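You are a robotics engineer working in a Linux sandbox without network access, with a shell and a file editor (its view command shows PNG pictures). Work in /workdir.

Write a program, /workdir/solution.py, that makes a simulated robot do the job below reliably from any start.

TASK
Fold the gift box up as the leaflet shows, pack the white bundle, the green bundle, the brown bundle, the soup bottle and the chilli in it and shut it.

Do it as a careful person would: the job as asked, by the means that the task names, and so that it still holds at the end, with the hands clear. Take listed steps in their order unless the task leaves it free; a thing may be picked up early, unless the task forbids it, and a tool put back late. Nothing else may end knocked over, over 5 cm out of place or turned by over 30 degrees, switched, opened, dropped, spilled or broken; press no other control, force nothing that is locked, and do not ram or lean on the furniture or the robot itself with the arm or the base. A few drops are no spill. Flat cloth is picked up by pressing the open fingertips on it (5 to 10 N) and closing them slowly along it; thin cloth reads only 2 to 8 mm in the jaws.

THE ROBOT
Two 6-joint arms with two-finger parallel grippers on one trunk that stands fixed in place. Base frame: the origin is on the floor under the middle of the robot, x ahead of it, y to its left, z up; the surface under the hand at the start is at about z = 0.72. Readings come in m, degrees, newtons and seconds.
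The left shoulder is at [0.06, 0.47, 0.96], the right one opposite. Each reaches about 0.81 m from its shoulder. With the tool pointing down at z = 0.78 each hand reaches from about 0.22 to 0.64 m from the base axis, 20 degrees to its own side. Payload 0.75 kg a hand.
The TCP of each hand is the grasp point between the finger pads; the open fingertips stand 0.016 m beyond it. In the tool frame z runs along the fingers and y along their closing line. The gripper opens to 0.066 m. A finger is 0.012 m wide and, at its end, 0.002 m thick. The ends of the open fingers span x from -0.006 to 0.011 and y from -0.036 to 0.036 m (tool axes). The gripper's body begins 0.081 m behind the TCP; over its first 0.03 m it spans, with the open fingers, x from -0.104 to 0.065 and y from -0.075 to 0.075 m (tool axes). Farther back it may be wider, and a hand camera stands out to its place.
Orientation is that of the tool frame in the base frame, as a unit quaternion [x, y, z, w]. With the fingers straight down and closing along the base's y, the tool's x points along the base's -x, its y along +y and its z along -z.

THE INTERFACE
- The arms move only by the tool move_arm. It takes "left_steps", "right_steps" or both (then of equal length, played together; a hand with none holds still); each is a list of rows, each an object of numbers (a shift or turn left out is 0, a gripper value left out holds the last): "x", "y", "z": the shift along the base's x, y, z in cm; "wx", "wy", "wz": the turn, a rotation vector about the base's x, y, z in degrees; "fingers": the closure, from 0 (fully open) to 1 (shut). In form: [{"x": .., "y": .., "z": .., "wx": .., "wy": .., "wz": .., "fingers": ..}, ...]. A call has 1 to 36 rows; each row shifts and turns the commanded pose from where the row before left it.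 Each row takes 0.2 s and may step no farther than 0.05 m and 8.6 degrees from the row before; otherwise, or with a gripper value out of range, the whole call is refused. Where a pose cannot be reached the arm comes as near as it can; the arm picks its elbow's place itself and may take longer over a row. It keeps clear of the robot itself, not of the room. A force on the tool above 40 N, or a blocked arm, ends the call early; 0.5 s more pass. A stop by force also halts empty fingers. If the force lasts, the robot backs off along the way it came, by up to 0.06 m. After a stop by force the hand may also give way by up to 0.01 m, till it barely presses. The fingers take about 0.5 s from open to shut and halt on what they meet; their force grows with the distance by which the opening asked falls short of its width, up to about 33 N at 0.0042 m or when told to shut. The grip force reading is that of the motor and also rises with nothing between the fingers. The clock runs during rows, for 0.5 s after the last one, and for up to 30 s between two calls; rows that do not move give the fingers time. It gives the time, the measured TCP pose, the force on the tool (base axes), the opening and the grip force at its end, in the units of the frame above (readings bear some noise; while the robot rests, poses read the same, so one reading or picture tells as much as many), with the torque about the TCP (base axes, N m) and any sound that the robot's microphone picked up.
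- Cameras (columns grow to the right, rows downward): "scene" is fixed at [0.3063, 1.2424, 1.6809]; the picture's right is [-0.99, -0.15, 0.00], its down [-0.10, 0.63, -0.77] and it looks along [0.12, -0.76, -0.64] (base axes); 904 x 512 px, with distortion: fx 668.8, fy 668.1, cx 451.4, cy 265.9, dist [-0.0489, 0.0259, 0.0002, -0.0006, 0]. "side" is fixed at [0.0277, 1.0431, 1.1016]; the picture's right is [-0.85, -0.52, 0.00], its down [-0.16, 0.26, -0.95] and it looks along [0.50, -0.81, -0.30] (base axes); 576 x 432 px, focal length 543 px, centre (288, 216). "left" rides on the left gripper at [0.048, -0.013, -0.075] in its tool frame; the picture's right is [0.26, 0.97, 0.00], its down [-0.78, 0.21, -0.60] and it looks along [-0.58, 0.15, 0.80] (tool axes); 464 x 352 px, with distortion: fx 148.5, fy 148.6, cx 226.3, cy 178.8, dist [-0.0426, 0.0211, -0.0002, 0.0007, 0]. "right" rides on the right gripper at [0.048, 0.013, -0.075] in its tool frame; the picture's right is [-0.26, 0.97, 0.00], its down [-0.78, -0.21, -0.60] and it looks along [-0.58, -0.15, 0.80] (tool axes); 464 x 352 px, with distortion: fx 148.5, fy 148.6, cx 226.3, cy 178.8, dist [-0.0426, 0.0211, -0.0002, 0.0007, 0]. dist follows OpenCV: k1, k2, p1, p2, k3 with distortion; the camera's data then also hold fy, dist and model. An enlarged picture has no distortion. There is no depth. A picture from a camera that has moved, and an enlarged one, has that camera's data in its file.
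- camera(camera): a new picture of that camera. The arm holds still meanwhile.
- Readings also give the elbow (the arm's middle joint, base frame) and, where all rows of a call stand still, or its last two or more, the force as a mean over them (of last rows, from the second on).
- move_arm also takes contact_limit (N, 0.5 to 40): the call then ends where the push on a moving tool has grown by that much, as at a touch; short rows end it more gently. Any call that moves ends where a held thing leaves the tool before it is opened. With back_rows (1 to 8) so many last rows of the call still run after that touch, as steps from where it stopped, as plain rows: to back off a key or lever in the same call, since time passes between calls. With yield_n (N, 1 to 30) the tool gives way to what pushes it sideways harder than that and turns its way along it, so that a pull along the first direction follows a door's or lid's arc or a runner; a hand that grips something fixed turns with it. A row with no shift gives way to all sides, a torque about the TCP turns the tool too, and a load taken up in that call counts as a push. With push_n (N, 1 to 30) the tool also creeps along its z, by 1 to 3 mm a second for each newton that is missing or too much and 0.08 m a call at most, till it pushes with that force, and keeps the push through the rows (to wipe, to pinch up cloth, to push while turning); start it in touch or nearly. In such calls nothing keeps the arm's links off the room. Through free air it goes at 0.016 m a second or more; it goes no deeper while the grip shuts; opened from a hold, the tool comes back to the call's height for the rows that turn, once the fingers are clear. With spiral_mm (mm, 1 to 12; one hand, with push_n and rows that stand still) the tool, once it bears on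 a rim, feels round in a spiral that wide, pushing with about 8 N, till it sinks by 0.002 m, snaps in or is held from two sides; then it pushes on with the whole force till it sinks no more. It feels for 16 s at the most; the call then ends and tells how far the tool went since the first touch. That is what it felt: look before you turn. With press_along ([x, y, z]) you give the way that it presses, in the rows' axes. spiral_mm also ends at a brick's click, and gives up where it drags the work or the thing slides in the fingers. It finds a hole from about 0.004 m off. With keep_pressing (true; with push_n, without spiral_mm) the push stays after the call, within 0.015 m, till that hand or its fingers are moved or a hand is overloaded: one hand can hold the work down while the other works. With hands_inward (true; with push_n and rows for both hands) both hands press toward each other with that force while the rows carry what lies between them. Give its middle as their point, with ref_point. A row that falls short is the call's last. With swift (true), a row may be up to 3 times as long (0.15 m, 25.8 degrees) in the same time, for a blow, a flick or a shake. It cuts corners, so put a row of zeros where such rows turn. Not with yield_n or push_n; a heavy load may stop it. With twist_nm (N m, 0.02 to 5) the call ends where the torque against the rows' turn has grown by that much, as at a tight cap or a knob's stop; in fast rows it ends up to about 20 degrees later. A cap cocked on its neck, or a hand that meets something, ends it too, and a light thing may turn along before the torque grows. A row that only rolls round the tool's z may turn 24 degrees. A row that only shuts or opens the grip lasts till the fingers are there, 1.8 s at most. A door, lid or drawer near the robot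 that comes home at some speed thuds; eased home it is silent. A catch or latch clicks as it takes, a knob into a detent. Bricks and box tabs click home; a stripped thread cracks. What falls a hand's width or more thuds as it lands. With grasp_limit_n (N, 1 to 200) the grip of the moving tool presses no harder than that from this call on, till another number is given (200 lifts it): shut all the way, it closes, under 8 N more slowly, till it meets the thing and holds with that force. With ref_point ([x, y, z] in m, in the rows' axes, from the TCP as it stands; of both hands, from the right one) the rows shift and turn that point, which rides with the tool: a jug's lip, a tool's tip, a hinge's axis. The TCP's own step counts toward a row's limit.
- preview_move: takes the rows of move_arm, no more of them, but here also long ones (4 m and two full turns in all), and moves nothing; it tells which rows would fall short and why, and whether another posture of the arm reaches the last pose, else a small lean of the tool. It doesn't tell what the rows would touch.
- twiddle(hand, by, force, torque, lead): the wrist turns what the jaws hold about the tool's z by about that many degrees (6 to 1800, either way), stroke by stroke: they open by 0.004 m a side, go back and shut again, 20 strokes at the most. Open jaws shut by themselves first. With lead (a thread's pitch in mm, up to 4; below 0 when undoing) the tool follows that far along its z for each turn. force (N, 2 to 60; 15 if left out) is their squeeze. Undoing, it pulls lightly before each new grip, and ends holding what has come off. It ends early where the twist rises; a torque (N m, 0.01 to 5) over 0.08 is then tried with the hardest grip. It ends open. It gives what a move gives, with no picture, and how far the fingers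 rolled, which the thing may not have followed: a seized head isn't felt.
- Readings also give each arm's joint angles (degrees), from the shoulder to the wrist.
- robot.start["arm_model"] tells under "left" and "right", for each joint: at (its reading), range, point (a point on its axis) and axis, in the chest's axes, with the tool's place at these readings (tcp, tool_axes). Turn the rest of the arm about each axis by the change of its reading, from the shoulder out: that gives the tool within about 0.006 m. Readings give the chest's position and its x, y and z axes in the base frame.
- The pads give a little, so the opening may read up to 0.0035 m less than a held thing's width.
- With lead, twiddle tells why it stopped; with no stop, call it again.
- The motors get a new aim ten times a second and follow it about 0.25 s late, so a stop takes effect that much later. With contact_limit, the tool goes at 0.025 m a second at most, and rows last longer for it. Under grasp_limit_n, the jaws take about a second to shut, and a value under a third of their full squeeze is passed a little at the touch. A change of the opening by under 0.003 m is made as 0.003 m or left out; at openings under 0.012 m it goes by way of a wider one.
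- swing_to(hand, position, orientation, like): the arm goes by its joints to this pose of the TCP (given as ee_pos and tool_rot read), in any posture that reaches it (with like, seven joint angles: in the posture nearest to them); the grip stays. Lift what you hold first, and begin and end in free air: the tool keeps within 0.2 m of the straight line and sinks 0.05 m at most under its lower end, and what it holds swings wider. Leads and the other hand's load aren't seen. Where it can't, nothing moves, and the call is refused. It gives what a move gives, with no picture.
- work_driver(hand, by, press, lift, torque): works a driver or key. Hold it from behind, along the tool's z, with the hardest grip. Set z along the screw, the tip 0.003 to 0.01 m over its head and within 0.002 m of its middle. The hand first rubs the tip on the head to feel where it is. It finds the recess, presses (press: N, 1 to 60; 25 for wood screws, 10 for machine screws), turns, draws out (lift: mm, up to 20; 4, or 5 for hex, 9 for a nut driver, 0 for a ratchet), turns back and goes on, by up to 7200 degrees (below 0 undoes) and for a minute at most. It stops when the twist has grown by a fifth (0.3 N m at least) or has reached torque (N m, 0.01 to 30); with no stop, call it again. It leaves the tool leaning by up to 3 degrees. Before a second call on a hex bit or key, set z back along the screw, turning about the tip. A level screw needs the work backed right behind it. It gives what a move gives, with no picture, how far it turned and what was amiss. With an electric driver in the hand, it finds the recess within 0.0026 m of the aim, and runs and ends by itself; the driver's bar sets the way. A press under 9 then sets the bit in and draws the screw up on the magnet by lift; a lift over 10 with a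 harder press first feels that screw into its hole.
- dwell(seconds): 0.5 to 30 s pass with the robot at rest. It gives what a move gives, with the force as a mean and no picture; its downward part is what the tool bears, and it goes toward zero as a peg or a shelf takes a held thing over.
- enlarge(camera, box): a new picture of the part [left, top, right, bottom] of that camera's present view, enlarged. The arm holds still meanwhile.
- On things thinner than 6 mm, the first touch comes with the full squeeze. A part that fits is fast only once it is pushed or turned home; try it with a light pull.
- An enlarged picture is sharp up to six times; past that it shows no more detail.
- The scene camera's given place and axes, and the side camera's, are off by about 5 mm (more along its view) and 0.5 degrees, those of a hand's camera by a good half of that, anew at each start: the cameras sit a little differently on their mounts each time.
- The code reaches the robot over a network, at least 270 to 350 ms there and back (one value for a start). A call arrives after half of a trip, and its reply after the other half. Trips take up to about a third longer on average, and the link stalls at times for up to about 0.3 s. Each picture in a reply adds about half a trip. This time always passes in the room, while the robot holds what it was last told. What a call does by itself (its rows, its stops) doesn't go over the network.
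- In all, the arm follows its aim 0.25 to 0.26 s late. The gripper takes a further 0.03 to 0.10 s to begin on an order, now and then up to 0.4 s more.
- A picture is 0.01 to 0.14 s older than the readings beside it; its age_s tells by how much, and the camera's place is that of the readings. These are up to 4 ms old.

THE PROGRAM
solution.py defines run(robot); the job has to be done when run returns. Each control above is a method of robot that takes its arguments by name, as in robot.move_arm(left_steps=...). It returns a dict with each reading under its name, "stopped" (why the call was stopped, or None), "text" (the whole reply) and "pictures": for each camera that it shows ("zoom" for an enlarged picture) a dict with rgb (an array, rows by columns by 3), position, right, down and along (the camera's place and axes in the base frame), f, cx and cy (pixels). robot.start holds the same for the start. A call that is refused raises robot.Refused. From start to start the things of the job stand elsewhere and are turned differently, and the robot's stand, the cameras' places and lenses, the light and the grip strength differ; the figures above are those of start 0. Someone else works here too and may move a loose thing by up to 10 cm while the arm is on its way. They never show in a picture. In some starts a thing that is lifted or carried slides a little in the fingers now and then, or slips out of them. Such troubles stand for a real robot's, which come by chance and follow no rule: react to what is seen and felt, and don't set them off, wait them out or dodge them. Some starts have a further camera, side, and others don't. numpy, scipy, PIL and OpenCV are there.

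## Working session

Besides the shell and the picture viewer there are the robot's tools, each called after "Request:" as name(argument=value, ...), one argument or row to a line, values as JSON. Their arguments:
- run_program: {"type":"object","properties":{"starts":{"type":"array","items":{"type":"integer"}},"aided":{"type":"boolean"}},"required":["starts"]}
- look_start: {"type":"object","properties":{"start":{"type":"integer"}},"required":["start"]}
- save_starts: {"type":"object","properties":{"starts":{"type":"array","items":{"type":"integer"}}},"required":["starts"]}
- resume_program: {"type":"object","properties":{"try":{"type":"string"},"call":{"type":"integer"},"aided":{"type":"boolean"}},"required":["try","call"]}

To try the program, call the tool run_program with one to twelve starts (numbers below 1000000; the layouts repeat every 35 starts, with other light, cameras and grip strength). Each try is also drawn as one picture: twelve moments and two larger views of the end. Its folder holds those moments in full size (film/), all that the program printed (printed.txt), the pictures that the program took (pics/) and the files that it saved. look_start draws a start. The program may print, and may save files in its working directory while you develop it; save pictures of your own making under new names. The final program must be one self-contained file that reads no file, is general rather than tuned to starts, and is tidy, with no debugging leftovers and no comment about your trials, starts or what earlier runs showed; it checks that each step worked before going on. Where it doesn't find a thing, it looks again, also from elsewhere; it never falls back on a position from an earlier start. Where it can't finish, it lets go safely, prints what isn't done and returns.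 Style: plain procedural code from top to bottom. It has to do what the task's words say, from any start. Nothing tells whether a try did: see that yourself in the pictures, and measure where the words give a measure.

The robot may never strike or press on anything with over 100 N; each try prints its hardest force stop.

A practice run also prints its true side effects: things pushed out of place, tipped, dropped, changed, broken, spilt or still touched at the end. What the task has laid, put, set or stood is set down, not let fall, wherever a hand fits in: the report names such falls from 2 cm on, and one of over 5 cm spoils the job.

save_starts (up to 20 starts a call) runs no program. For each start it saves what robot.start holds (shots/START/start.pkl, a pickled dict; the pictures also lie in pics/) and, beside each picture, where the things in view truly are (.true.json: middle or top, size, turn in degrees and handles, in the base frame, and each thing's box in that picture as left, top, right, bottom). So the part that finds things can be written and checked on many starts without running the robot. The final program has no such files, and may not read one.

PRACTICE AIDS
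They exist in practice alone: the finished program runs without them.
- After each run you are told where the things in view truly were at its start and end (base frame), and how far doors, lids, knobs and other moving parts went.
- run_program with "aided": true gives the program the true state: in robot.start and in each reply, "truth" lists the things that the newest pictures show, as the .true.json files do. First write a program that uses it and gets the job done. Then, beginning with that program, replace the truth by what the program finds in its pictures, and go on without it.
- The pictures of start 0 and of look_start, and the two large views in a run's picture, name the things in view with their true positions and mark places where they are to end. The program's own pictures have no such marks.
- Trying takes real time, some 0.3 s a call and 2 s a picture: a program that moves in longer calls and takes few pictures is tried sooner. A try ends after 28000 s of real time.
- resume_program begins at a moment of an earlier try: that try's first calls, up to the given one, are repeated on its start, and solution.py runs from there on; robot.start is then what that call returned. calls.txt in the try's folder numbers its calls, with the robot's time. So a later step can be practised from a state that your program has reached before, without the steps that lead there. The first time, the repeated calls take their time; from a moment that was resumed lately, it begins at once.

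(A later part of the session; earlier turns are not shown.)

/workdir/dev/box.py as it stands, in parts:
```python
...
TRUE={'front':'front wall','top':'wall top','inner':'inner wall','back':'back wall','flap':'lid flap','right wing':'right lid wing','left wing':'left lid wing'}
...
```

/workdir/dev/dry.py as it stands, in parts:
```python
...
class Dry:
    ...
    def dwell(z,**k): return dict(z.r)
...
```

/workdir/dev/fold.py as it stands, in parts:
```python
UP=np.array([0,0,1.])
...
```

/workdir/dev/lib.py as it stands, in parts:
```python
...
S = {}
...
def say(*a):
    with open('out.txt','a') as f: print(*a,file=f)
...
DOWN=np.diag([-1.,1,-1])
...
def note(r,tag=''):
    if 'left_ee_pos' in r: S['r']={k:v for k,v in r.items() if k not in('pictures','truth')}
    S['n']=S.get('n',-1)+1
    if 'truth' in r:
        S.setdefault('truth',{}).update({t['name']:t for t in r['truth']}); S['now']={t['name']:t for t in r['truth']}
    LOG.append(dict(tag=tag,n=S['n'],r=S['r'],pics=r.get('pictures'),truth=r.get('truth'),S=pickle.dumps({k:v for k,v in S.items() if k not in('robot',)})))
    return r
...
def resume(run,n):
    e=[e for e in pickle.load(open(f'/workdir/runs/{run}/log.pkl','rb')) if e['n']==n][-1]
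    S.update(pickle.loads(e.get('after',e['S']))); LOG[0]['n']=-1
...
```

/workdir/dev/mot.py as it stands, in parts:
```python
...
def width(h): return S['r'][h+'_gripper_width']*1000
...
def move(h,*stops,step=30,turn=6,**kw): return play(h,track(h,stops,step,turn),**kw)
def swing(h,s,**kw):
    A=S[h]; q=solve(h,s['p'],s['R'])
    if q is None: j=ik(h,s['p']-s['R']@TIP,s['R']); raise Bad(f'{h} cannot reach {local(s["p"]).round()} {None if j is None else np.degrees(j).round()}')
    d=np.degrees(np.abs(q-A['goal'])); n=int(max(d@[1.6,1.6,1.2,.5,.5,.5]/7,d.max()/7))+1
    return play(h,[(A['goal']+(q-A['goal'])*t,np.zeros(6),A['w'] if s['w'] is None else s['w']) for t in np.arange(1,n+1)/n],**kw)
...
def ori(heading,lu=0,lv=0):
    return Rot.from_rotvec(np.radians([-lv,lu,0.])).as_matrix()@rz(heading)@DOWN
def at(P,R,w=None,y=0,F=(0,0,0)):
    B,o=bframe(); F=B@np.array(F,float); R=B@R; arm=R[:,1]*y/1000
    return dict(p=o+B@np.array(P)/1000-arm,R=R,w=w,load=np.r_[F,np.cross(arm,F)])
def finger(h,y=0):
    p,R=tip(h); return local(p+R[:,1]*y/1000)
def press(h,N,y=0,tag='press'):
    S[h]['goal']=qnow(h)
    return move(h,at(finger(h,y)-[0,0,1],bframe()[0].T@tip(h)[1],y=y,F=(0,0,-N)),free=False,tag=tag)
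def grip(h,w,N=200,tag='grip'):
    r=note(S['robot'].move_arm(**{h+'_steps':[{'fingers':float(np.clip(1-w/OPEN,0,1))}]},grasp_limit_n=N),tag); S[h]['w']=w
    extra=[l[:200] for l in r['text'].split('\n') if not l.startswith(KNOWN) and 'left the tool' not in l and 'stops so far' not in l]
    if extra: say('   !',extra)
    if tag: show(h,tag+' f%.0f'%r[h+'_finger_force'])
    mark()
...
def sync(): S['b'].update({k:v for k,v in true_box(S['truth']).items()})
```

```bash
cd /workdir && for r in 018 019 020 021 022 023; do echo $r; grep -E "pry" runs/${r}_start9/out.txt | cut -c1-110; done | head -70
```

```text
018
   pry 10 3 8 fingers [95.2 39.1  4.6] [161.1  39.3   1.6]
36 pry L(110 41 15.0) e(-7 2 -8) f(-0.6 1.2 -18) Fz14 w28  405 86 721 y11 t0 
   pry 10 3 4 fingers [-91.7  27.3   5.8] [-157.6   26.8    2.2]
45 pry L(-121 25 22.3) e(-8 -2 -2) f(1.2 2.0 -22) Fz33 w52  396 84 721 y11 t0 LS44
   pry 7 3 8 fingers [ 82.5 226.    4.8] [148.5 226.3   1.9]
54 pry L(98 226 16.5) e(-9 0 -8) f(-3.1 1.5 -10) Fz28 w35  407 87 722 y11 t0 
ion.py", line 273, in pry
019
020
021
022
023
   pry (101.5, 45) over 3.9 [100.5  43.7   4.2] [157.9  43.6   1.5]
48 pry L(114 45 13.5) e(-10 1 -8) f(1.2 0.1 -16) Fz9 w26  401 83 721 y6 t0 RS4
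   pry (101.5, 45) over 1.2 [102.5  41.6   4.3] [157.1  41.4   1.7]
56 pry L(125 43 20.6) e(0 1 0) f(-1.1 0.8 -19) Fz16 w50  397 84 721 y7 t0 RS42
   pry (-101.5, 0) over 2.4 [-97.2  -1.8   5.1] [-153.    -1.8    2.3]
64 pry L(-122 -3 20.4) e(-2 -1 -1) f(0.3 0.4 -20) Fz28 w50  392 84 721 y7 t0 LS39
```

```bash
cd /workdir/dev && cat > e9.py <<'E'
def trial(n,hinge,out,depth,heading,inset,l0,N,G):
    h='left'; out=np.r_[out,0.]; k=-np.sign(ori(heading)[:,1]@out)/2; lean=lambda a:ori(0,*(a*out[:2]))@DOWN.T@ori(heading); w=min(66,depth+inset+6)
    sync(); P=np.r_[hinge,0]-out*inset; R=lean(l0); ang=lambda:round(S['truth']['gift box '+TRUE[n]]['now']); a0=ang()
    swing(h,at(P+30*UP,R,w,k*w)); move(h,at(P+10*UP,R,y=k*w),step=8)
    move(h,at(P+3*UP,R,y=k*w),step=2,free=False); press(h,N,k*w,tag=''); grip(h,0,G,tag=''); d=width(h)-depth; y=k*width(h); P=finger(h,y); Q=finger(h,-y); sync(); pi,po=[(finger(h,t)-np.r_[hinge,0])@out for t in (y,-y)]; P=finger(h,y)
    R=lean(-15); move(h,at(P,lean(l0),y=y,F=-21*UP),at(P,R,y=y,F=-21*UP),turn=7,free=False); res=[ang()]; d2=width(h)-depth
    for i in range(3): note(S['robot'].dwell(seconds=1)); res.append(ang())
    say(n,'inset',inset,'lean',l0,'N',N,'G',G,'| a0',a0,'over %.1f in %.1f out %.1f dz %.1f then %.1f'%(d,pi,po-depth,P[2]-Q[2],d2),res)
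    move(h,at(P,R,w,y,F=-10*UP),at(P+8*UP,R,y=y),at(P+30*UP,R,y=y))
def main(robot):
    resume('038_start9',183); sync()
    for a in (('right wing',(97,240),(1,0),45.5,-90),('flap',(0,287.8),(0,1),45.2,0)):
        for p in ((4,3,20,6),(4,3,20,10),(4,3,20,15),(4,3,20,22),(10,3,20,6),(10,3,20,10),(10,3,20,15),(10,3,20,22),(10,4.5,20,15)): trial(*a,*p)
E
./mk fold.py e9.py
```

```text
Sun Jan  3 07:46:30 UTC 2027
```

Request:
resume_program(
  try="038_start9",
  call=183,
  aided=true,
)

```text
start 9: the program ran to its end; ended at 972 s after 180 calls; force stops 0; side effects: none; picture: runs/039_start9/film.png
truly, at the start (base frame, m): gift box middle [0.399, 0.111, 0.721], turned 15.0 degrees; white bundle middle [0.467, -0.145, 0.73], turned -7.0 degrees; gift box inside top [0.398, 0.113, 0.723], turned 15.0 degrees; green bundle middle [0.341, -0.219, 0.73], turned -3.0 degrees; brown bundle middle [0.313, -0.306, 0.73], turned 2.0 degrees; soup bottle middle [0.552, -0.236, 0.732], turned 88.0 degrees; chilli middle [0.517, -0.355, 0.733], turned 4.0 degrees; gift box left front ear middle [0.303, -0.026, 0.721], turned to -0.0 degrees (shut 90.0, open 0.0); gift box left side middle [0.275, 0.078, 0.721], turned to 0.0 degrees (shut 90.0, open 0.0); gift box front wall middle [0.427, 0.007, 0.721], turned to -0.0 degrees (shut 90.0, open 0.0); gift box wall top middle [0.435, -0.022, 0.721], turned to -0.0 degrees (shut 90.0, open 0.0); gift box inner wall middle [0.442, -0.05, 0.721], turned to -0.0 degrees (shut 90.0, open 0.0); gift box left back ear middle [0.247, 0.182, 0.721], turned to 0.0 degrees (shut 90.0, open 0.0); gift box back wall middle [0.37, 0.216, 0.721], turned to -0.0 degrees (shut 90.0, open 0.0); gift box right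 front ear middle [0.55, 0.041, 0.721], turned to -0.0 degrees (shut 90.0, open 0.0); gift box right side middle [0.522, 0.145, 0.721], turned to 0.0 degrees (shut 90.0, open 0.0)
truly, at the end (base frame, m): gift box middle [0.392, -0.062, 0.722], turned 10.0 degrees; white bundle middle [0.36, -0.388, 0.73], turned -7.0 degrees; gift box inside top [0.392, -0.06, 0.723], turned 10.0 degrees; green bundle middle [0.406, -0.46, 0.73], turned 0.0 degrees; brown bundle middle [0.313, -0.306, 0.73], turned 2.0 degrees; soup bottle middle [0.552, -0.236, 0.732], turned 88.0 degrees; chilli middle [0.517, -0.355, 0.733], turned 4.0 degrees; gift box lid flap middle [0.338, 0.242, 0.728], turned to 15.8 degrees (shut 90.0, open 0.0); gift box wall top middle [0.406, -0.139, 0.775], turned to 77.8 degrees (shut 90.0, open 0.0); gift box inner wall middle [0.405, -0.136, 0.75], turned to 101.3 degrees (shut 90.0, open 0.0); gift box front wall middle [0.407, -0.143, 0.748], turned to 89.6 degrees (shut 90.0, open 0.0); gift box lid middle [0.355, 0.146, 0.721], turned to 0.0 degrees (shut 90.0, open 0.0); gift box right side middle [0.493, -0.044, 0.748], turned to 88.8 degrees (shut 90.0, open 0.0); gift box right lid wing middle [0.469, 0.17, 0.727], turned to 14.4 degrees (shut 90.0, open 0.0); gift box left lid wing middle [0.239, 0.128, 0.722], turned to 0.1 degrees (shut 90.0, open 0.0); gift box left side middle [0.292, -0.08, 0.748], turned to 88.8 degrees (shut 90.0, open 0.0)
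truly, parts that move: gift box left front ear turns from 90 (shut) to 0 (open) degrees: -0 at the start, -0 to -0 on the way, -0 at the end; gift box left side turns from 90 (shut) to 0 (open) degrees: 0 at the start, 0 to 88.8 on the way, 88.8 at the end; gift box front wall turns from 90 (shut) to 0 (open) degrees: -0 at the start, -0 to 90.4 on the way, 89.6 at the end; gift box wall top turns from 90 (shut) to 0 (open) degrees: -0 at the start, -0 to 79.5 on the way, 77.8 at the end; gift box inner wall turns from 90 (shut) to 0 (open) degrees: -0 at the start, -0 to 101.3 on the way, 101.3 at the end; gift box left back ear turns from 90 (shut) to 0 (open) degrees: 0 at the start, 0 to 84.2 on the way, 84.2 at the end; gift box back wall turns from 90 (shut) to 0 (open) degrees: -0 at the start, -0.3 to -0 on the way, 0 at the end; gift box right front ear turns from 90 (shut) to 0 (open) degrees: -0 at the start, -0 to -0 on the way, -0 at the end
```

```bash
cd /workdir && dev/last 2 560
```

```text
/workdir/runs/039_start9
right wing inset 4 lean 3 N 20 G 6 | a0 0 over 9.6 in -2.8 out 6.8 dz 2.6 then -3.3 [0, 0, 0, 0]
right wing inset 4 lean 3 N 20 G 10 | a0 0 over 2.4 in -1.7 out 0.6 dz 2.6 then -16.6 [2, 2, 2, 2]
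right wing inset 4 lean 3 N 20 G 15 | a0 2 over 3.1 in -0.7 out 2.4 dz 2.7 then -19.3 [3, 3, 3, 3]
right wing inset 4 lean 3 N 20 G 22 | a0 3 over 2.8 in -1.6 out 1.1 dz 2.6 then -4.8 [22, 22, 22, 22]
right wing inset 10 lean 3 N 20 G 6 | a0 6 over 14.5 in -7.2 out 7.3 dz 2.6 then 1.6 [6, 6, 6, 6]
right wing inset 10 lean 3 N 20 G 10 | a0 6 over 7.7 in -7.6 out 0.0 dz 2.6 then 6.6 [28, 28, 28, 28]
right wing inset 10 lean 3 N 20 G 15 | a0 11 over 5.0 in -5.9 out -1.0 dz 2.6 then -3.3 [28, 29, 29, 29]
right wing inset 10 lean 3 N 20 G 22 | a0 12 over 2.4 in -1.6 out 0.7 dz 2.1 then -6.4 [32, 32, 32, 32]
right wing inset 10 lean 4.5 N 20 G 15 | a0 14 over -3.7 in 2.2 out -1.6 dz 2.6 then -4.8 [32, 32, 32, 32]
flap inset 4 lean 3 N 20 G 6 | a0 0 over 5.7 in -3.4 out 2.2 dz 2.7 then -6.4 [0, 0, 0, 0]
flap inset 4 lean 3 N 20 G 10 | a0 0 over 1.9 in -3.2 out -1.4 dz 2.5 then 1.2 [19, 19, 19, 19]
flap inset 4 lean 3 N 20 G 15 | a0 6 over 1.5 in -2.4 out -1.0 dz 2.6 then -1.1 [24, 24, 24, 24]
flap inset 4 lean 3 N 20 G 22 | a0 9 over -1.5 in -0.9 out -2.4 dz 2.3 then -4.5 [27, 28, 28, 28]
flap inset 10 lean 3 N 20 G 6 | a0 11 over 11.8 in -8.4 out 3.3 dz 2.7 then 5.7 [29, 29, 29, 29]
flap inset 10 lean 3 N 20 G 10 | a0 12 over 5.3 in -8.0 out -2.8 dz 2.7 then 3.1 [33, 33, 33, 33]
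flap inset 10 lean 3 N 20 G 15 | a0 15 over 4.6 in -7.8 out -3.2 dz 2.5 then -1.1 [35, 34, 34, 34]
flap inset 10 lean 3 N 20 G 22 | a0 16 over 1.5 in -5.4 out -3.9 dz 2.6 then -4.9 [35, 35, 35, 35]
flap inset 10 lean 4.5 N 20 G 15 | a0 16 over -4.5 in 0.0 out -4.6 dz 2.7 then -5.3 [34, 34, 34, 34]
```

```bash
cd /workdir/dev; ls -la; cat lib.py kin.py
```

```text
total 120
drwxr-xr-x 2 agent agent 4096 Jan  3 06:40 .
drwxr-xr-x 9 agent agent 4096 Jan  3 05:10 ..
-rw-r--r-- 1 agent agent 5218 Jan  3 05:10 box.py
-rw-r--r-- 1 agent agent 1266 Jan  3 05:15 cal.py
-rw-r--r-- 1 agent agent 1762 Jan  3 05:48 dry.py
-rw-r--r-- 1 agent agent 1326 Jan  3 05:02 e1.py
-rw-r--r-- 1 agent agent 1186 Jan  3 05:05 e2.py
-rw-r--r-- 1 agent agent  761 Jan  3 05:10 e3.py
-rw-r--r-- 1 agent agent 1124 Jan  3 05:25 e4.py
-rw-r--r-- 1 agent agent 1081 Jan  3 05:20 e5.py
-rw-r--r-- 1 agent agent  971 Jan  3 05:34 e6.py
-rw-r--r-- 1 agent agent  684 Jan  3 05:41 e7.py
-rw-r--r-- 1 agent agent  486 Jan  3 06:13 e8.py
-rw-r--r-- 1 agent agent 1316 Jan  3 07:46 e9.py
-rw-r--r-- 1 agent agent 8382 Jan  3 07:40 fold.py
-rw-r--r-- 1 agent agent 1525 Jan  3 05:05 kin.py
-rwxr-xr-x 1 agent agent  305 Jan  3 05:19 last
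-rw-r--r-- 1 agent agent 3267 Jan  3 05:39 lib.py
-rw-r--r-- 1 agent agent 3716 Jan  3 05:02 lib0.py
-rwxr-xr-x 1 agent agent  127 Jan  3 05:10 mk
-rw-r--r-- 1 agent agent  915 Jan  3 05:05 mont.py
-rw-r--r-- 1 agent agent 6199 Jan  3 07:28 mot.py
-rw-r--r-- 1 agent agent 5672 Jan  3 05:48 mot0.py
-rw-r--r-- 1 agent agent 1214 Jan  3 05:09 plot.py
-rw-r--r-- 1 agent agent  893 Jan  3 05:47 top.py
import numpy as np, pickle, time, cv2, os
from scipy.spatial.transform import Rotation as Rot
S = {}
LOG = []
OUT = []
np.set_printoptions(suppress=True,linewidth=200)
def say(*a):
    with open('out.txt','a') as f: print(*a,file=f)
def unit(v):
    v=np.asarray(v,float); return v/np.linalg.norm(v)
def rv(axis,d): return Rot.from_rotvec(unit(axis)*np.radians(d)).as_matrix()
def rx(d): return rv([1,0,0],d)
def ry(d): return rv([0,1,0],d)
def rz(d): return rv([0,0,1],d)
DOWN=np.diag([-1.,1,-1])
def tool(heading,pitch=0,roll=0,side=0): return rz(heading)@rx(side)@ry(-pitch)@DOWN@rz(roll)
def note(r,tag=''):
    if 'left_ee_pos' in r: S['r']={k:v for k,v in r.items() if k not in('pictures','truth')}
    S['n']=S.get('n',-1)+1
    if 'truth' in r:
        S.setdefault('truth',{}).update({t['name']:t for t in r['truth']}); S['now']={t['name']:t for t in r['truth']}
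    LOG.append(dict(tag=tag,n=S['n'],r=S['r'],pics=r.get('pictures'),truth=r.get('truth'),S=pickle.dumps({k:v for k,v in S.items() if k not in('robot',)})))
    return r
def pose(h,r=None):
    r=r or S['r']; return np.array(r[h+'_ee_pos']),fk(h,joints(h,r))[1]
KNOWN=('t:','left_','right_','chest','left joints','right joints','truth')
def cam(c,tag=''): return note(S['robot'].camera(camera=c),tag+':'+c)['pictures'][c]
def proj(c,P):
    d=np.asarray(P)-np.array(c['position']); x=d@np.array(c['right']); y=d@np.array(c['down']); z=d@np.array(c['along'])
    x=x/z;y=y/z
    if 'dist' in c:
        k1,k2,p1,p2,k3=c['dist']; r=x*x+y*y; g=1+k1*r+k2*r*r+k3*r**3
        x,y=x*g+2*p1*x*y+p2*(r+2*x*x), y*g+p1*(r+2*y*y)+2*p2*x*y
    return np.stack([c['f']*x+c['cx'],c.get('fy',c['f'])*y+c['cy']],-1)
def zoom(c,P,radius,tag=''):
    k=S['cams'][c]; q=proj(k,P); r=k['f']*radius/np.linalg.norm(np.array(P)-k['position']); H,W=k['shape'][:2]
    box=[max(0,q[0]-r*W/H),max(0,q[1]-r),min(W,q[0]+r*W/H),min(H,q[1]+r)]
    return note(S['robot'].enlarge(camera=c,box=[int(b) for b in box]),tag+':'+c)['pictures']['zoom']
SHORT={'front wall':'F','wall top':'T','inner wall':'I','back wall':'B','lid':'Lid','lid flap':'Flap','right side':'RS','left side':'LS','right front ear':'RF','left front ear':'LF','right back ear':'RB','left back ear':'LB','right lid wing':'RW','left lid wing':'LW'}
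def angles():
    n=S.get('now',{}); b=n.get('gift box')
    return (('box %d %d %d y%d t%d '%(*np.round(np.array(b['centre'])*1000),b['yaw'],b['tilt'])) if b else '')+' '.join('%s%d'%(v,round(n['gift box '+k]['now'])) for k,v in SHORT.items() if 'gift box '+k in n and abs(n['gift box '+k]['now'])>.5)
def resume(run,n):
    e=[e for e in pickle.load(open(f'/workdir/runs/{run}/log.pkl','rb')) if e['n']==n][-1]
    S.update(pickle.loads(e.get('after',e['S']))); LOG[0]['n']=-1
def run(robot):
    S['robot']=robot
    S['cams']={k:dict({a:b for a,b in v.items() if a!='rgb'},shape=v['rgb'].shape) for k,v in robot.start['pictures'].items()}
    if 'left_ee_pos' not in robot.start: S['r']={}
    note(robot.start,'start')
    try: main(robot)
    except Exception:
        import traceback; say(traceback.format_exc(limit=-3)[-700:])
        if S.get("dry"): raise
    finally: pickle.dump(LOG,open('log.pkl','wb'))
def mark(): LOG[-1]['after']=pickle.dumps({k:v for k,v in S.items() if k not in('robot',)})
SIGN={'left':-1,'right':1}
UPPER,FORE,HAND,BEND=0.30585,0.3,0.1997,np.radians(11.227)
FLANGE=np.array([[0,0,1.],[0,1,0],[-1,0,0]])
def Rx(a): c,s=np.cos(a),np.sin(a); return np.array([[1,0,0],[0,c,-s],[0,s,c]])
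def Ry(a): c,s=np.cos(a),np.sin(a); return np.array([[c,0,s],[0,1,0],[-s,0,c]])
def Rz(a): c,s=np.cos(a),np.sin(a); return np.array([[c,-s,0],[s,c,0],[0,0,1]])
def fk(h,q,jac=False):
    s=SIGN[h]; sh=np.array([0.06,-0.47*s,0.96])
    R1=Rz(s*q[0]); el=sh+R1@Ry(q[1]+BEND)@[0,0,UPPER]
    R3=R1@Ry(q[1]+q[2]-np.pi/2); wr=el+R3[:,0]*FORE
    R4=R3@Rx(s*q[3]); R=R4@Ry(q[4])@Rx(s*q[5])@FLANGE; p=wr+HAND*R[:,2]
    if not jac: return p,R
    ax=np.array([[0,0,s],R1[:,1],R1[:,1],s*R3[:,0],R4[:,1],s*R[:,2]]); at=np.array([sh,sh,el,wr,wr,wr])
    return p,R,np.r_[np.cross(ax,p-at).T,ax.T]
LIM=np.radians([[-175,175],[-104,70],[2,178],[-175,175],[-105,126],[-175,175]])
def ik(h,p,R,flip=False):
    s=SIGN[h]; w=np.asarray(p)-HAND*R[:,2]-[0.06,-0.47*s,0.96]
    q1=np.arctan2(w[1],w[0]); r=np.hypot(w[0],w[1]); d=np.linalg.norm(w)
    c=(d*d-UPPER**2-FORE**2)/(2*UPPER*FORE)
    if abs(c)>1: return None
    e=np.arccos(c); q2=np.arctan2(r,w[2])-np.arctan2(FORE*np.sin(e),UPPER+FORE*c)-BEND; q3=e+BEND
    M=(Rz(q1)@Ry(q2+q3-np.pi/2)).T@R@FLANGE.T
    k=-1 if flip else 1
    q5=k*np.arccos(np.clip(M[0,0],-1,1)); q4=np.arctan2(k*M[1,0],-k*M[2,0]); q6=np.arctan2(k*M[0,1],k*M[0,2])
    return np.array([s*q1,q2,q3,s*q4,q5,s*q6])
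def joints(h,r=None): return np.radians(np.delete((r or S['r'])[h+'_joint angles'],2))
```

```bash
cd /workdir/dev; cat box.py mot.py
```

```text
TABLE=0.72; HALF=0.0015
def mirrored(half): return half+[(-u,v) for u,v in half[::-1]]
def make_panels():
    P={'floor':(None,(0,0),(1,0),mirrored([(101.5,-81.5),(101.5,81.5)])),
       'front':('floor',(0,-81.5),(-1,0),mirrored([(104,-134.7),(104,-88),(101.5,-81.5)])),
       'top':('front',(0,-134.7),(-1,0),mirrored([(99.3,-141.5),(99.3,-134.7)])),
       'inner':('top',(0,-141.5),(-1,0),mirrored([(38.5,-193.3),(40,-196.3),(72,-196.3),(73.5,-193.3),(96.3,-193.3),(99.3,-141.5)])),
       'back':('floor',(0,81.5),(1,0),mirrored([(101.6,81.5),(101.6,134.7)])),
       'lid':('back',(0,134.7),(1,0),mirrored([(97,134.7),(97,287.8)])),
       'flap':('lid',(0,287.8),(1,0),mirrored([(92.5,287.8),(80.7,333)]))}
    for n,s in(('right',1),('left',-1)):
        m=lambda pts,t=1:[(s*u,t*v) for u,v in pts][::s*t]
        P[n+' side']=('floor',(s*101.5,0),(0,-s),m([(101.5,-78.2),(155,-78.2),(155,78.2),(101.5,78.2)]))
        for e,t in((' back ear',1),(' front ear',-1)):
            P[n+e]=(n+' side',(0,t*78.2),(t,0),m([(105.3,78.2),(153.2,78.2),(153.2,119),(143,138.7),(105.3,138.7)],t))
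        P[n+' wing']=('lid',(s*97,0),(0,-s),m([(97,141),(106,142.5),(114,147.5),(123,157),(133,171.5),(142.5,190),(142.5,264),(97,282.5)]))
    return {n:(p,np.r_[h,0]/1000,np.r_[a,0.],np.array(o)/1000) for n,(p,h,a,o) in P.items()}
PANELS=make_panels(); NAMES=list(PANELS)
TRUE={'front':'front wall','top':'wall top','inner':'inner wall','back':'back wall','flap':'lid flap','right wing':'right lid wing','left wing':'left lid wing'}
def frames(b):
    F={}
    for n,(p,h,a,o) in PANELS.items():
        if p is None: F[n]=(Rz(np.radians(b['yaw'])),np.array([b['x'],b['y'],TABLE+HALF]))
        else:
            t=np.radians(b.get(n,0)); Q=Rx(t*a[0]) if a[0] else Ry(t*a[1]); R,c=F[p]; F[n]=(R@Q,c+R@(h-Q@h))
    return F
def inside(poly,pts):
    a=poly;b=np.roll(poly,-1,0); x,y=pts[:,:1],pts[:,1:2]
    cross=((a[:,1]>y)!=(b[:,1]>y))&(x<a[:,0]+(y-a[:,1])*(b[:,0]-a[:,0])/(b[:,1]-a[:,1]+1e-12))
    return cross.sum(1)%2==1
def make_rim(gap=0.005):
    out=[]
    for k,(n,(p,h,a,o)) in enumerate(PANELS.items()):
        for A,B in zip(o,np.roll(o,-1,0)):
            L=np.linalg.norm(B-A); t=(B-A)/L; m=int(L/gap)
            for s in (np.arange(m)+.5)/max(m,1): out.append([k,*(A+s*(B-A)),t[1],-t[0]])
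    out=np.array(out)
    near=lambda d:np.any([inside(v[3],out[:,1:3]+d*out[:,3:5]) for v in PANELS.values()],0)
    return dict(panel=out[:,0].astype(int),at=np.c_[out[:,1:3],0*out[:,0]],out=np.c_[out[:,3:5],0*out[:,0]],crease=near(0.0003),slit=near(0.007))
RIM=make_rim()
def rim(b):
    F=frames(b); R=np.array([F[n][0] for n in NAMES])[RIM['panel']]; c=np.array([F[n][1] for n in NAMES])[RIM['panel']]
    return np.einsum('nij,nj->ni',R,RIM['at'])+c,np.einsum('nij,nj->ni',R,RIM['out']),R[:,:,2]
def axes(c): return np.array([c['right'],c['down'],c['along']]).T
def moved(c,x):
    A=Rot.from_rotvec(x[3:6]).as_matrix()@axes(c)
    return dict(c,position=np.array(c['position'])+x[:3],right=A[:,0],down=A[:,1],along=A[:,2])
def sample(im,q):
    q=np.asarray(q,np.float32)-0.5
    return cv2.remap(im,q[...,0],q[...,1],cv2.INTER_LINEAR,borderMode=cv2.BORDER_CONSTANT,borderValue=0)
def fit_flat(c,b,x0=None,ranges=(30,12,5,3),prior=(.02,.02,.02,.1,.1,.1)):
    im=cv2.GaussianBlur(c['rgb'].astype(np.float32),(0,0),0.7)
    ch=np.log((im[...,0]+im[...,1]*.5+10)/(1.5*im[...,2]+10)); lum=im.mean(2)
    ok=cv2.erode((cv2.medianBlur(lum,5)>0.45*np.percentile(lum,85)).astype(np.float32),np.ones((3,3)))
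    P,O,N=[a[~RIM['slit']] for a in rim(b)]
    x=np.zeros(6) if x0 is None else x0.copy(); xp=x.copy()
    for rg in ranges:
        k=moved(c,x); d=P-k['position']; Q=P+N*HALF*np.sign((d*O).sum(1))[:,None]
        m=(d@k['along']>0.35*np.linalg.norm(d,axis=1)); Q=Q[m]; q=proj(k,Q)
        t=proj(k,Q+np.cross(N,O)[m]*1e-4)-q; n=np.c_[t[:,1],-t[:,0]]/np.linalg.norm(t,axis=1)[:,None]
        n*=np.sign(((proj(k,Q+O[m]*1e-4)-q)*n).sum(1))[:,None]
        s=np.arange(-rg-1.5,rg+1.51,0.5); pts=q[:,None]+s[None,:,None]*n[:,None]
        v=sample(ch,pts); g=sample(ok,pts)>.99
        resp=np.clip((v[:,:-6]-v[:,6:]-0.04)*(g[:,:-6]&g[:,6:]),0,.2)/.1; s=s[3:-3]
        J=np.stack([((proj(moved(c,x+e*1e-5),Q)-q)*n).sum(1)/1e-5 for e in np.eye(6)],1)
        dx=np.zeros(6); W0=np.diag(1/np.array(prior)**2)
        for sg in np.geomspace(rg*.6,max(1.2,rg/6),12):
            w=resp**2*np.exp(-(s-(J@dx)[:,None])**2/2/sg**2); tot=w.sum(1); tgt=(w@s)/(tot+1e-9); wt=tot/(tot+.5)/max(1,sg/3)**2
            H=J.T@(J*wt[:,None])+W0; dx=np.linalg.solve(H,J.T@(wt*tgt)+W0@(xp-x))
        x=x+dx
    return x,dict(n=wt.sum(),rms=np.sqrt((wt*(tgt-J@dx)**2).sum()/(wt.sum()+1e-9)),H=H)
def draw(c,b,k=2,im=None,col=(0,0,255)):
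    if im is None: im=cv2.resize(c['rgb'][...,::-1],None,fx=k,fy=k,interpolation=cv2.INTER_CUBIC)
    P=rim(b)[0]; d=P-c['position']
    for q in proj(c,P[d@c['along']>0.3*np.linalg.norm(d,axis=1)]): cv2.circle(im,tuple(((q*k-.5)*16).astype(int)),10,col,-1,cv2.LINE_AA,4)
    return im
def true_box(T):
    c=T['gift box']['centre']; b=dict(x=c[0],y=c[1],yaw=T['gift box']['yaw'])
    for n in NAMES[1:]:
        t=T.get('gift box '+TRUE.get(n,n))
        if t: b[n]=t['now']
    return b
TIP=np.array([0.003,0,0.016]); OPEN=66
KP=np.array([43,265,227,78,37,10.4])
class Bad(Exception): pass
def levers(h,q):
    p,R,J=fk(h,q,1); return J[2],(J[:3]+np.cross(J[3:].T,-HAND*R[:,2]).T)[2]
def sag_band(h,q):
    t,w=levers(h,q)
    return np.radians([0,2.7*w[1],2.37*w[2]-.56*t[2],2.9*t[3],4.5*t[4],0]),np.radians([.34,1.55*abs(w[1]),.19+.87*abs(w[2]),.16,.09,.32])
def qnow(h,r=None):
    q=joints(h,r); p,R,J=fk(h,q,1)
    q[:3]+=np.linalg.lstsq(J[:3,:3],np.array((r or S['r'])[h+'_ee_pos'])-p,rcond=0.05)[0]
    return q
def bent(h,q,cal=None):
    cal=S['cal'][h] if cal is None else cal
    t,w=levers(h,q)
    return cal[:6]+np.r_[0,cal[12]*w[1],cal[13]*w[2],cal[14]*t[3],cal[15]*t[4],0]
def tip(h,q=None):
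    q=qnow(h) if q is None else q; p,R=fk(h,q+bent(h,q)); return p+R@TIP,R
def solve(h,p,R):
    q=ik(h,np.asarray(p)-R@TIP,R)
    if q is None: return None
    q=q-bent(h,q-bent(h,q))
    return q if (q>LIM[:,0]+.03).all() and (q<LIM[:,1]-.03).all() and q[4]>.12 else None
def width(h): return S['r'][h+'_gripper_width']*1000
def forget(h):
    q=qnow(h); S[h]=dict(goal=q,cmd=q+sag_band(h,q)[0]*.6,load=np.zeros(6),moves=0,w=S.get(h,{}).get('w',OPEN))
def setup():
    S['cal']={h:np.zeros(16) for h in SIGN}
    for h in SIGN: forget(h)
def give(h,q,load):
    p,R,J=fk(h,q,1); return J.T@np.r_[load[:3],load[3:]+np.cross(R@TIP,load[:3])]/KP
def track(h,stops,step,turn):
    A=S[h]; p,R=tip(h,A['goal']); load=A['load']; w=A['w']; out=[]
    for s in stops:
        spin=Rot.from_matrix(s['R']@R.T).as_rotvec(); w1=w if s['w'] is None else s['w']
        k=int(np.ceil(max(1,np.linalg.norm(s['p']-p)*1000/step,np.degrees(np.linalg.norm(spin))/turn,np.linalg.norm(s['load']-load)/10)))
        for t in np.arange(1,k+1)/k:
            P,Q=p+(s['p']-p)*t,Rot.from_rotvec(spin*t).as_matrix()@R; q=solve(h,P,Q)
            if q is None: j=ik(h,P-Q@TIP,Q); raise Bad(f'{h} cannot reach {local(P).round()} {None if j is None else np.degrees(j).round()}')
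            out.append((q,load+(s['load']-load)*t,w+(w1-w)*t))
        p,R,load,w=s['p'],s['R'],s['load'],w1
    return out
def play(h,tr,tag='',free=True,**kw):
    A=S[h]; q=qnow(h) if free and not A['load'].any() else A['goal']
    sg,bd=sag_band(h,q); side=np.clip((A['cmd']-q-sg-give(h,q,A['load']))/bd,-1,1); tr=[(q,A['load'],A['w'])]+tr
    p,R=fk(h,A['cmd']); rows=[]
    for i,(j,load,w) in enumerate(tr):
        sg,bd=sag_band(h,j); side=np.clip(side+(tr[max(i,1)][0]-tr[max(i,1)-1][0])/np.radians(0.02),-1,1)
        c=np.clip(j+sg+side*bd+give(h,j,load),LIM[:,0]+.01,LIM[:,1]-.01); P,Q=fk(h,c); v=np.r_[(P-p)*100,Rot.from_matrix(Q@R.T).as_rotvec(degrees=True)]
        k=int(max(np.linalg.norm(v[:3])/4.9,np.linalg.norm(v[3:])/8.5))+1
        row=dict(zip(('x','y','z','wx','wy','wz'),map(float,v/k))); p,R=P,Q
        if w!=A['w']: row['fingers']=float(np.clip(1-w/OPEN,0,1))
        rows+=[row]*k; A.update(cmd=c,goal=j,load=load,w=w)
    for i in range(0,len(rows),36):
        r=note(S['robot'].move_arm(**{h+'_steps':rows[i:i+36]},**kw),tag)
        extra=[l[:200] for l in r['text'].split('\n') if not l.startswith(KNOWN) and 'left the tool' not in l and 'stops so far' not in l]
        if extra: say('   !',extra)
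        if r['stopped'] and 'left the tool' in r['text']:
            import re; k=int(re.search(r'row (\d+)',r['text']).group(1)) if 'in row' in r['text'] else 36; forget(h); S[h]['w']=-1
            return play(h,tr[min(i+k,len(tr)-1):],tag,free,**kw)
        if r['stopped'] or 'out of reach' in r['text']: show(h,tag); forget(h); raise Bad('stopped')
    if free and not load.any(): A['cmd']=c+(qnow(h)-j)*(0.35 if A['moves']>1 else .8); A['moves']+=1
    if tag: show(h,tag)
    mark(); return r
def move(h,*stops,step=30,turn=6,**kw): return play(h,track(h,stops,step,turn),**kw)
def swing(h,s,**kw):
    A=S[h]; q=solve(h,s['p'],s['R'])
    if q is None: j=ik(h,s['p']-s['R']@TIP,s['R']); raise Bad(f'{h} cannot reach {local(s["p"]).round()} {None if j is None else np.degrees(j).round()}')
    d=np.degrees(np.abs(q-A['goal'])); n=int(max(d@[1.6,1.6,1.2,.5,.5,.5]/7,d.max()/7))+1
    return play(h,[(A['goal']+(q-A['goal'])*t,np.zeros(6),A['w'] if s['w'] is None else s['w']) for t in np.arange(1,n+1)/n],**kw)
def felt(h):
    q=qnow(h); p,R,J=fk(h,q,1); Jt=(J[:3]+np.cross(J[3:].T,R@TIP).T).T/KP[:,None]
    return S[h]['load'][:3]-np.linalg.lstsq(Jt,q-S[h]['goal'],rcond=None)[0]
def show(h,tag):
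    p,R=tip(h); q,Q=tip(h,S[h]['goal']); B=bframe()[0]; F=B.T@np.array(S['r'][h+'_contact_force']); p,q=local(p),local(q)
    s='%s(%.0f %.0f %.1f) e(%.0f %.0f %.0f) f(%.1f %.1f %.0f) Fz%.0f w%.0f '%(h[0].upper(),*p,*(p-q),*B.T@felt(h),F[2],width(h))
    a=angles().split(); last=S.get('last',[]); say(S['n'],tag,s.replace('-0 ','0 '),' '.join(a[1:6]) if a[:6]!=last[:6] else '',' '.join(x for x in a[6:] if x not in last)); S['last']=a
def bframe(): b=S['b']; return rz(b['yaw']),np.array([b['x'],b['y'],TABLE])
def local(p): B,o=bframe(); return (p-o)@B*1000
def ori(heading,lu=0,lv=0):
    return Rot.from_rotvec(np.radians([-lv,lu,0.])).as_matrix()@rz(heading)@DOWN
def at(P,R,w=None,y=0,F=(0,0,0)):
    B,o=bframe(); F=B@np.array(F,float); R=B@R; arm=R[:,1]*y/1000
    return dict(p=o+B@np.array(P)/1000-arm,R=R,w=w,load=np.r_[F,np.cross(arm,F)])
def finger(h,y=0):
    p,R=tip(h); return local(p+R[:,1]*y/1000)
def press(h,N,y=0,tag='press'):
    S[h]['goal']=qnow(h)
    return move(h,at(finger(h,y)-[0,0,1],bframe()[0].T@tip(h)[1],y=y,F=(0,0,-N)),free=False,tag=tag)
def grip(h,w,N=200,tag='grip'):
    r=note(S['robot'].move_arm(**{h+'_steps':[{'fingers':float(np.clip(1-w/OPEN,0,1))}]},grasp_limit_n=N),tag); S[h]['w']=w
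    extra=[l[:200] for l in r['text'].split('\n') if not l.startswith(KNOWN) and 'left the tool' not in l and 'stops so far' not in l]
    if extra: say('   !',extra)
    if tag: show(h,tag+' f%.0f'%r[h+'_finger_force'])
    mark()
def rise(h,z,w=None,tag=''):
    p,R=tip(h,S[h]['goal']); B=bframe()[0]; P=local(p)
    move(h,at(P,B.T@R),at([P[0],P[1],z],B.T@R,w),tag=tag)
def look(tag='',c='side',r=.16,P=(0,0,30)):
    B,o=bframe(); return zoom(c,o+B@np.array(P)/1000,r,tag)
def sync(): S['b'].update({k:v for k,v in true_box(S['truth']).items()})
```

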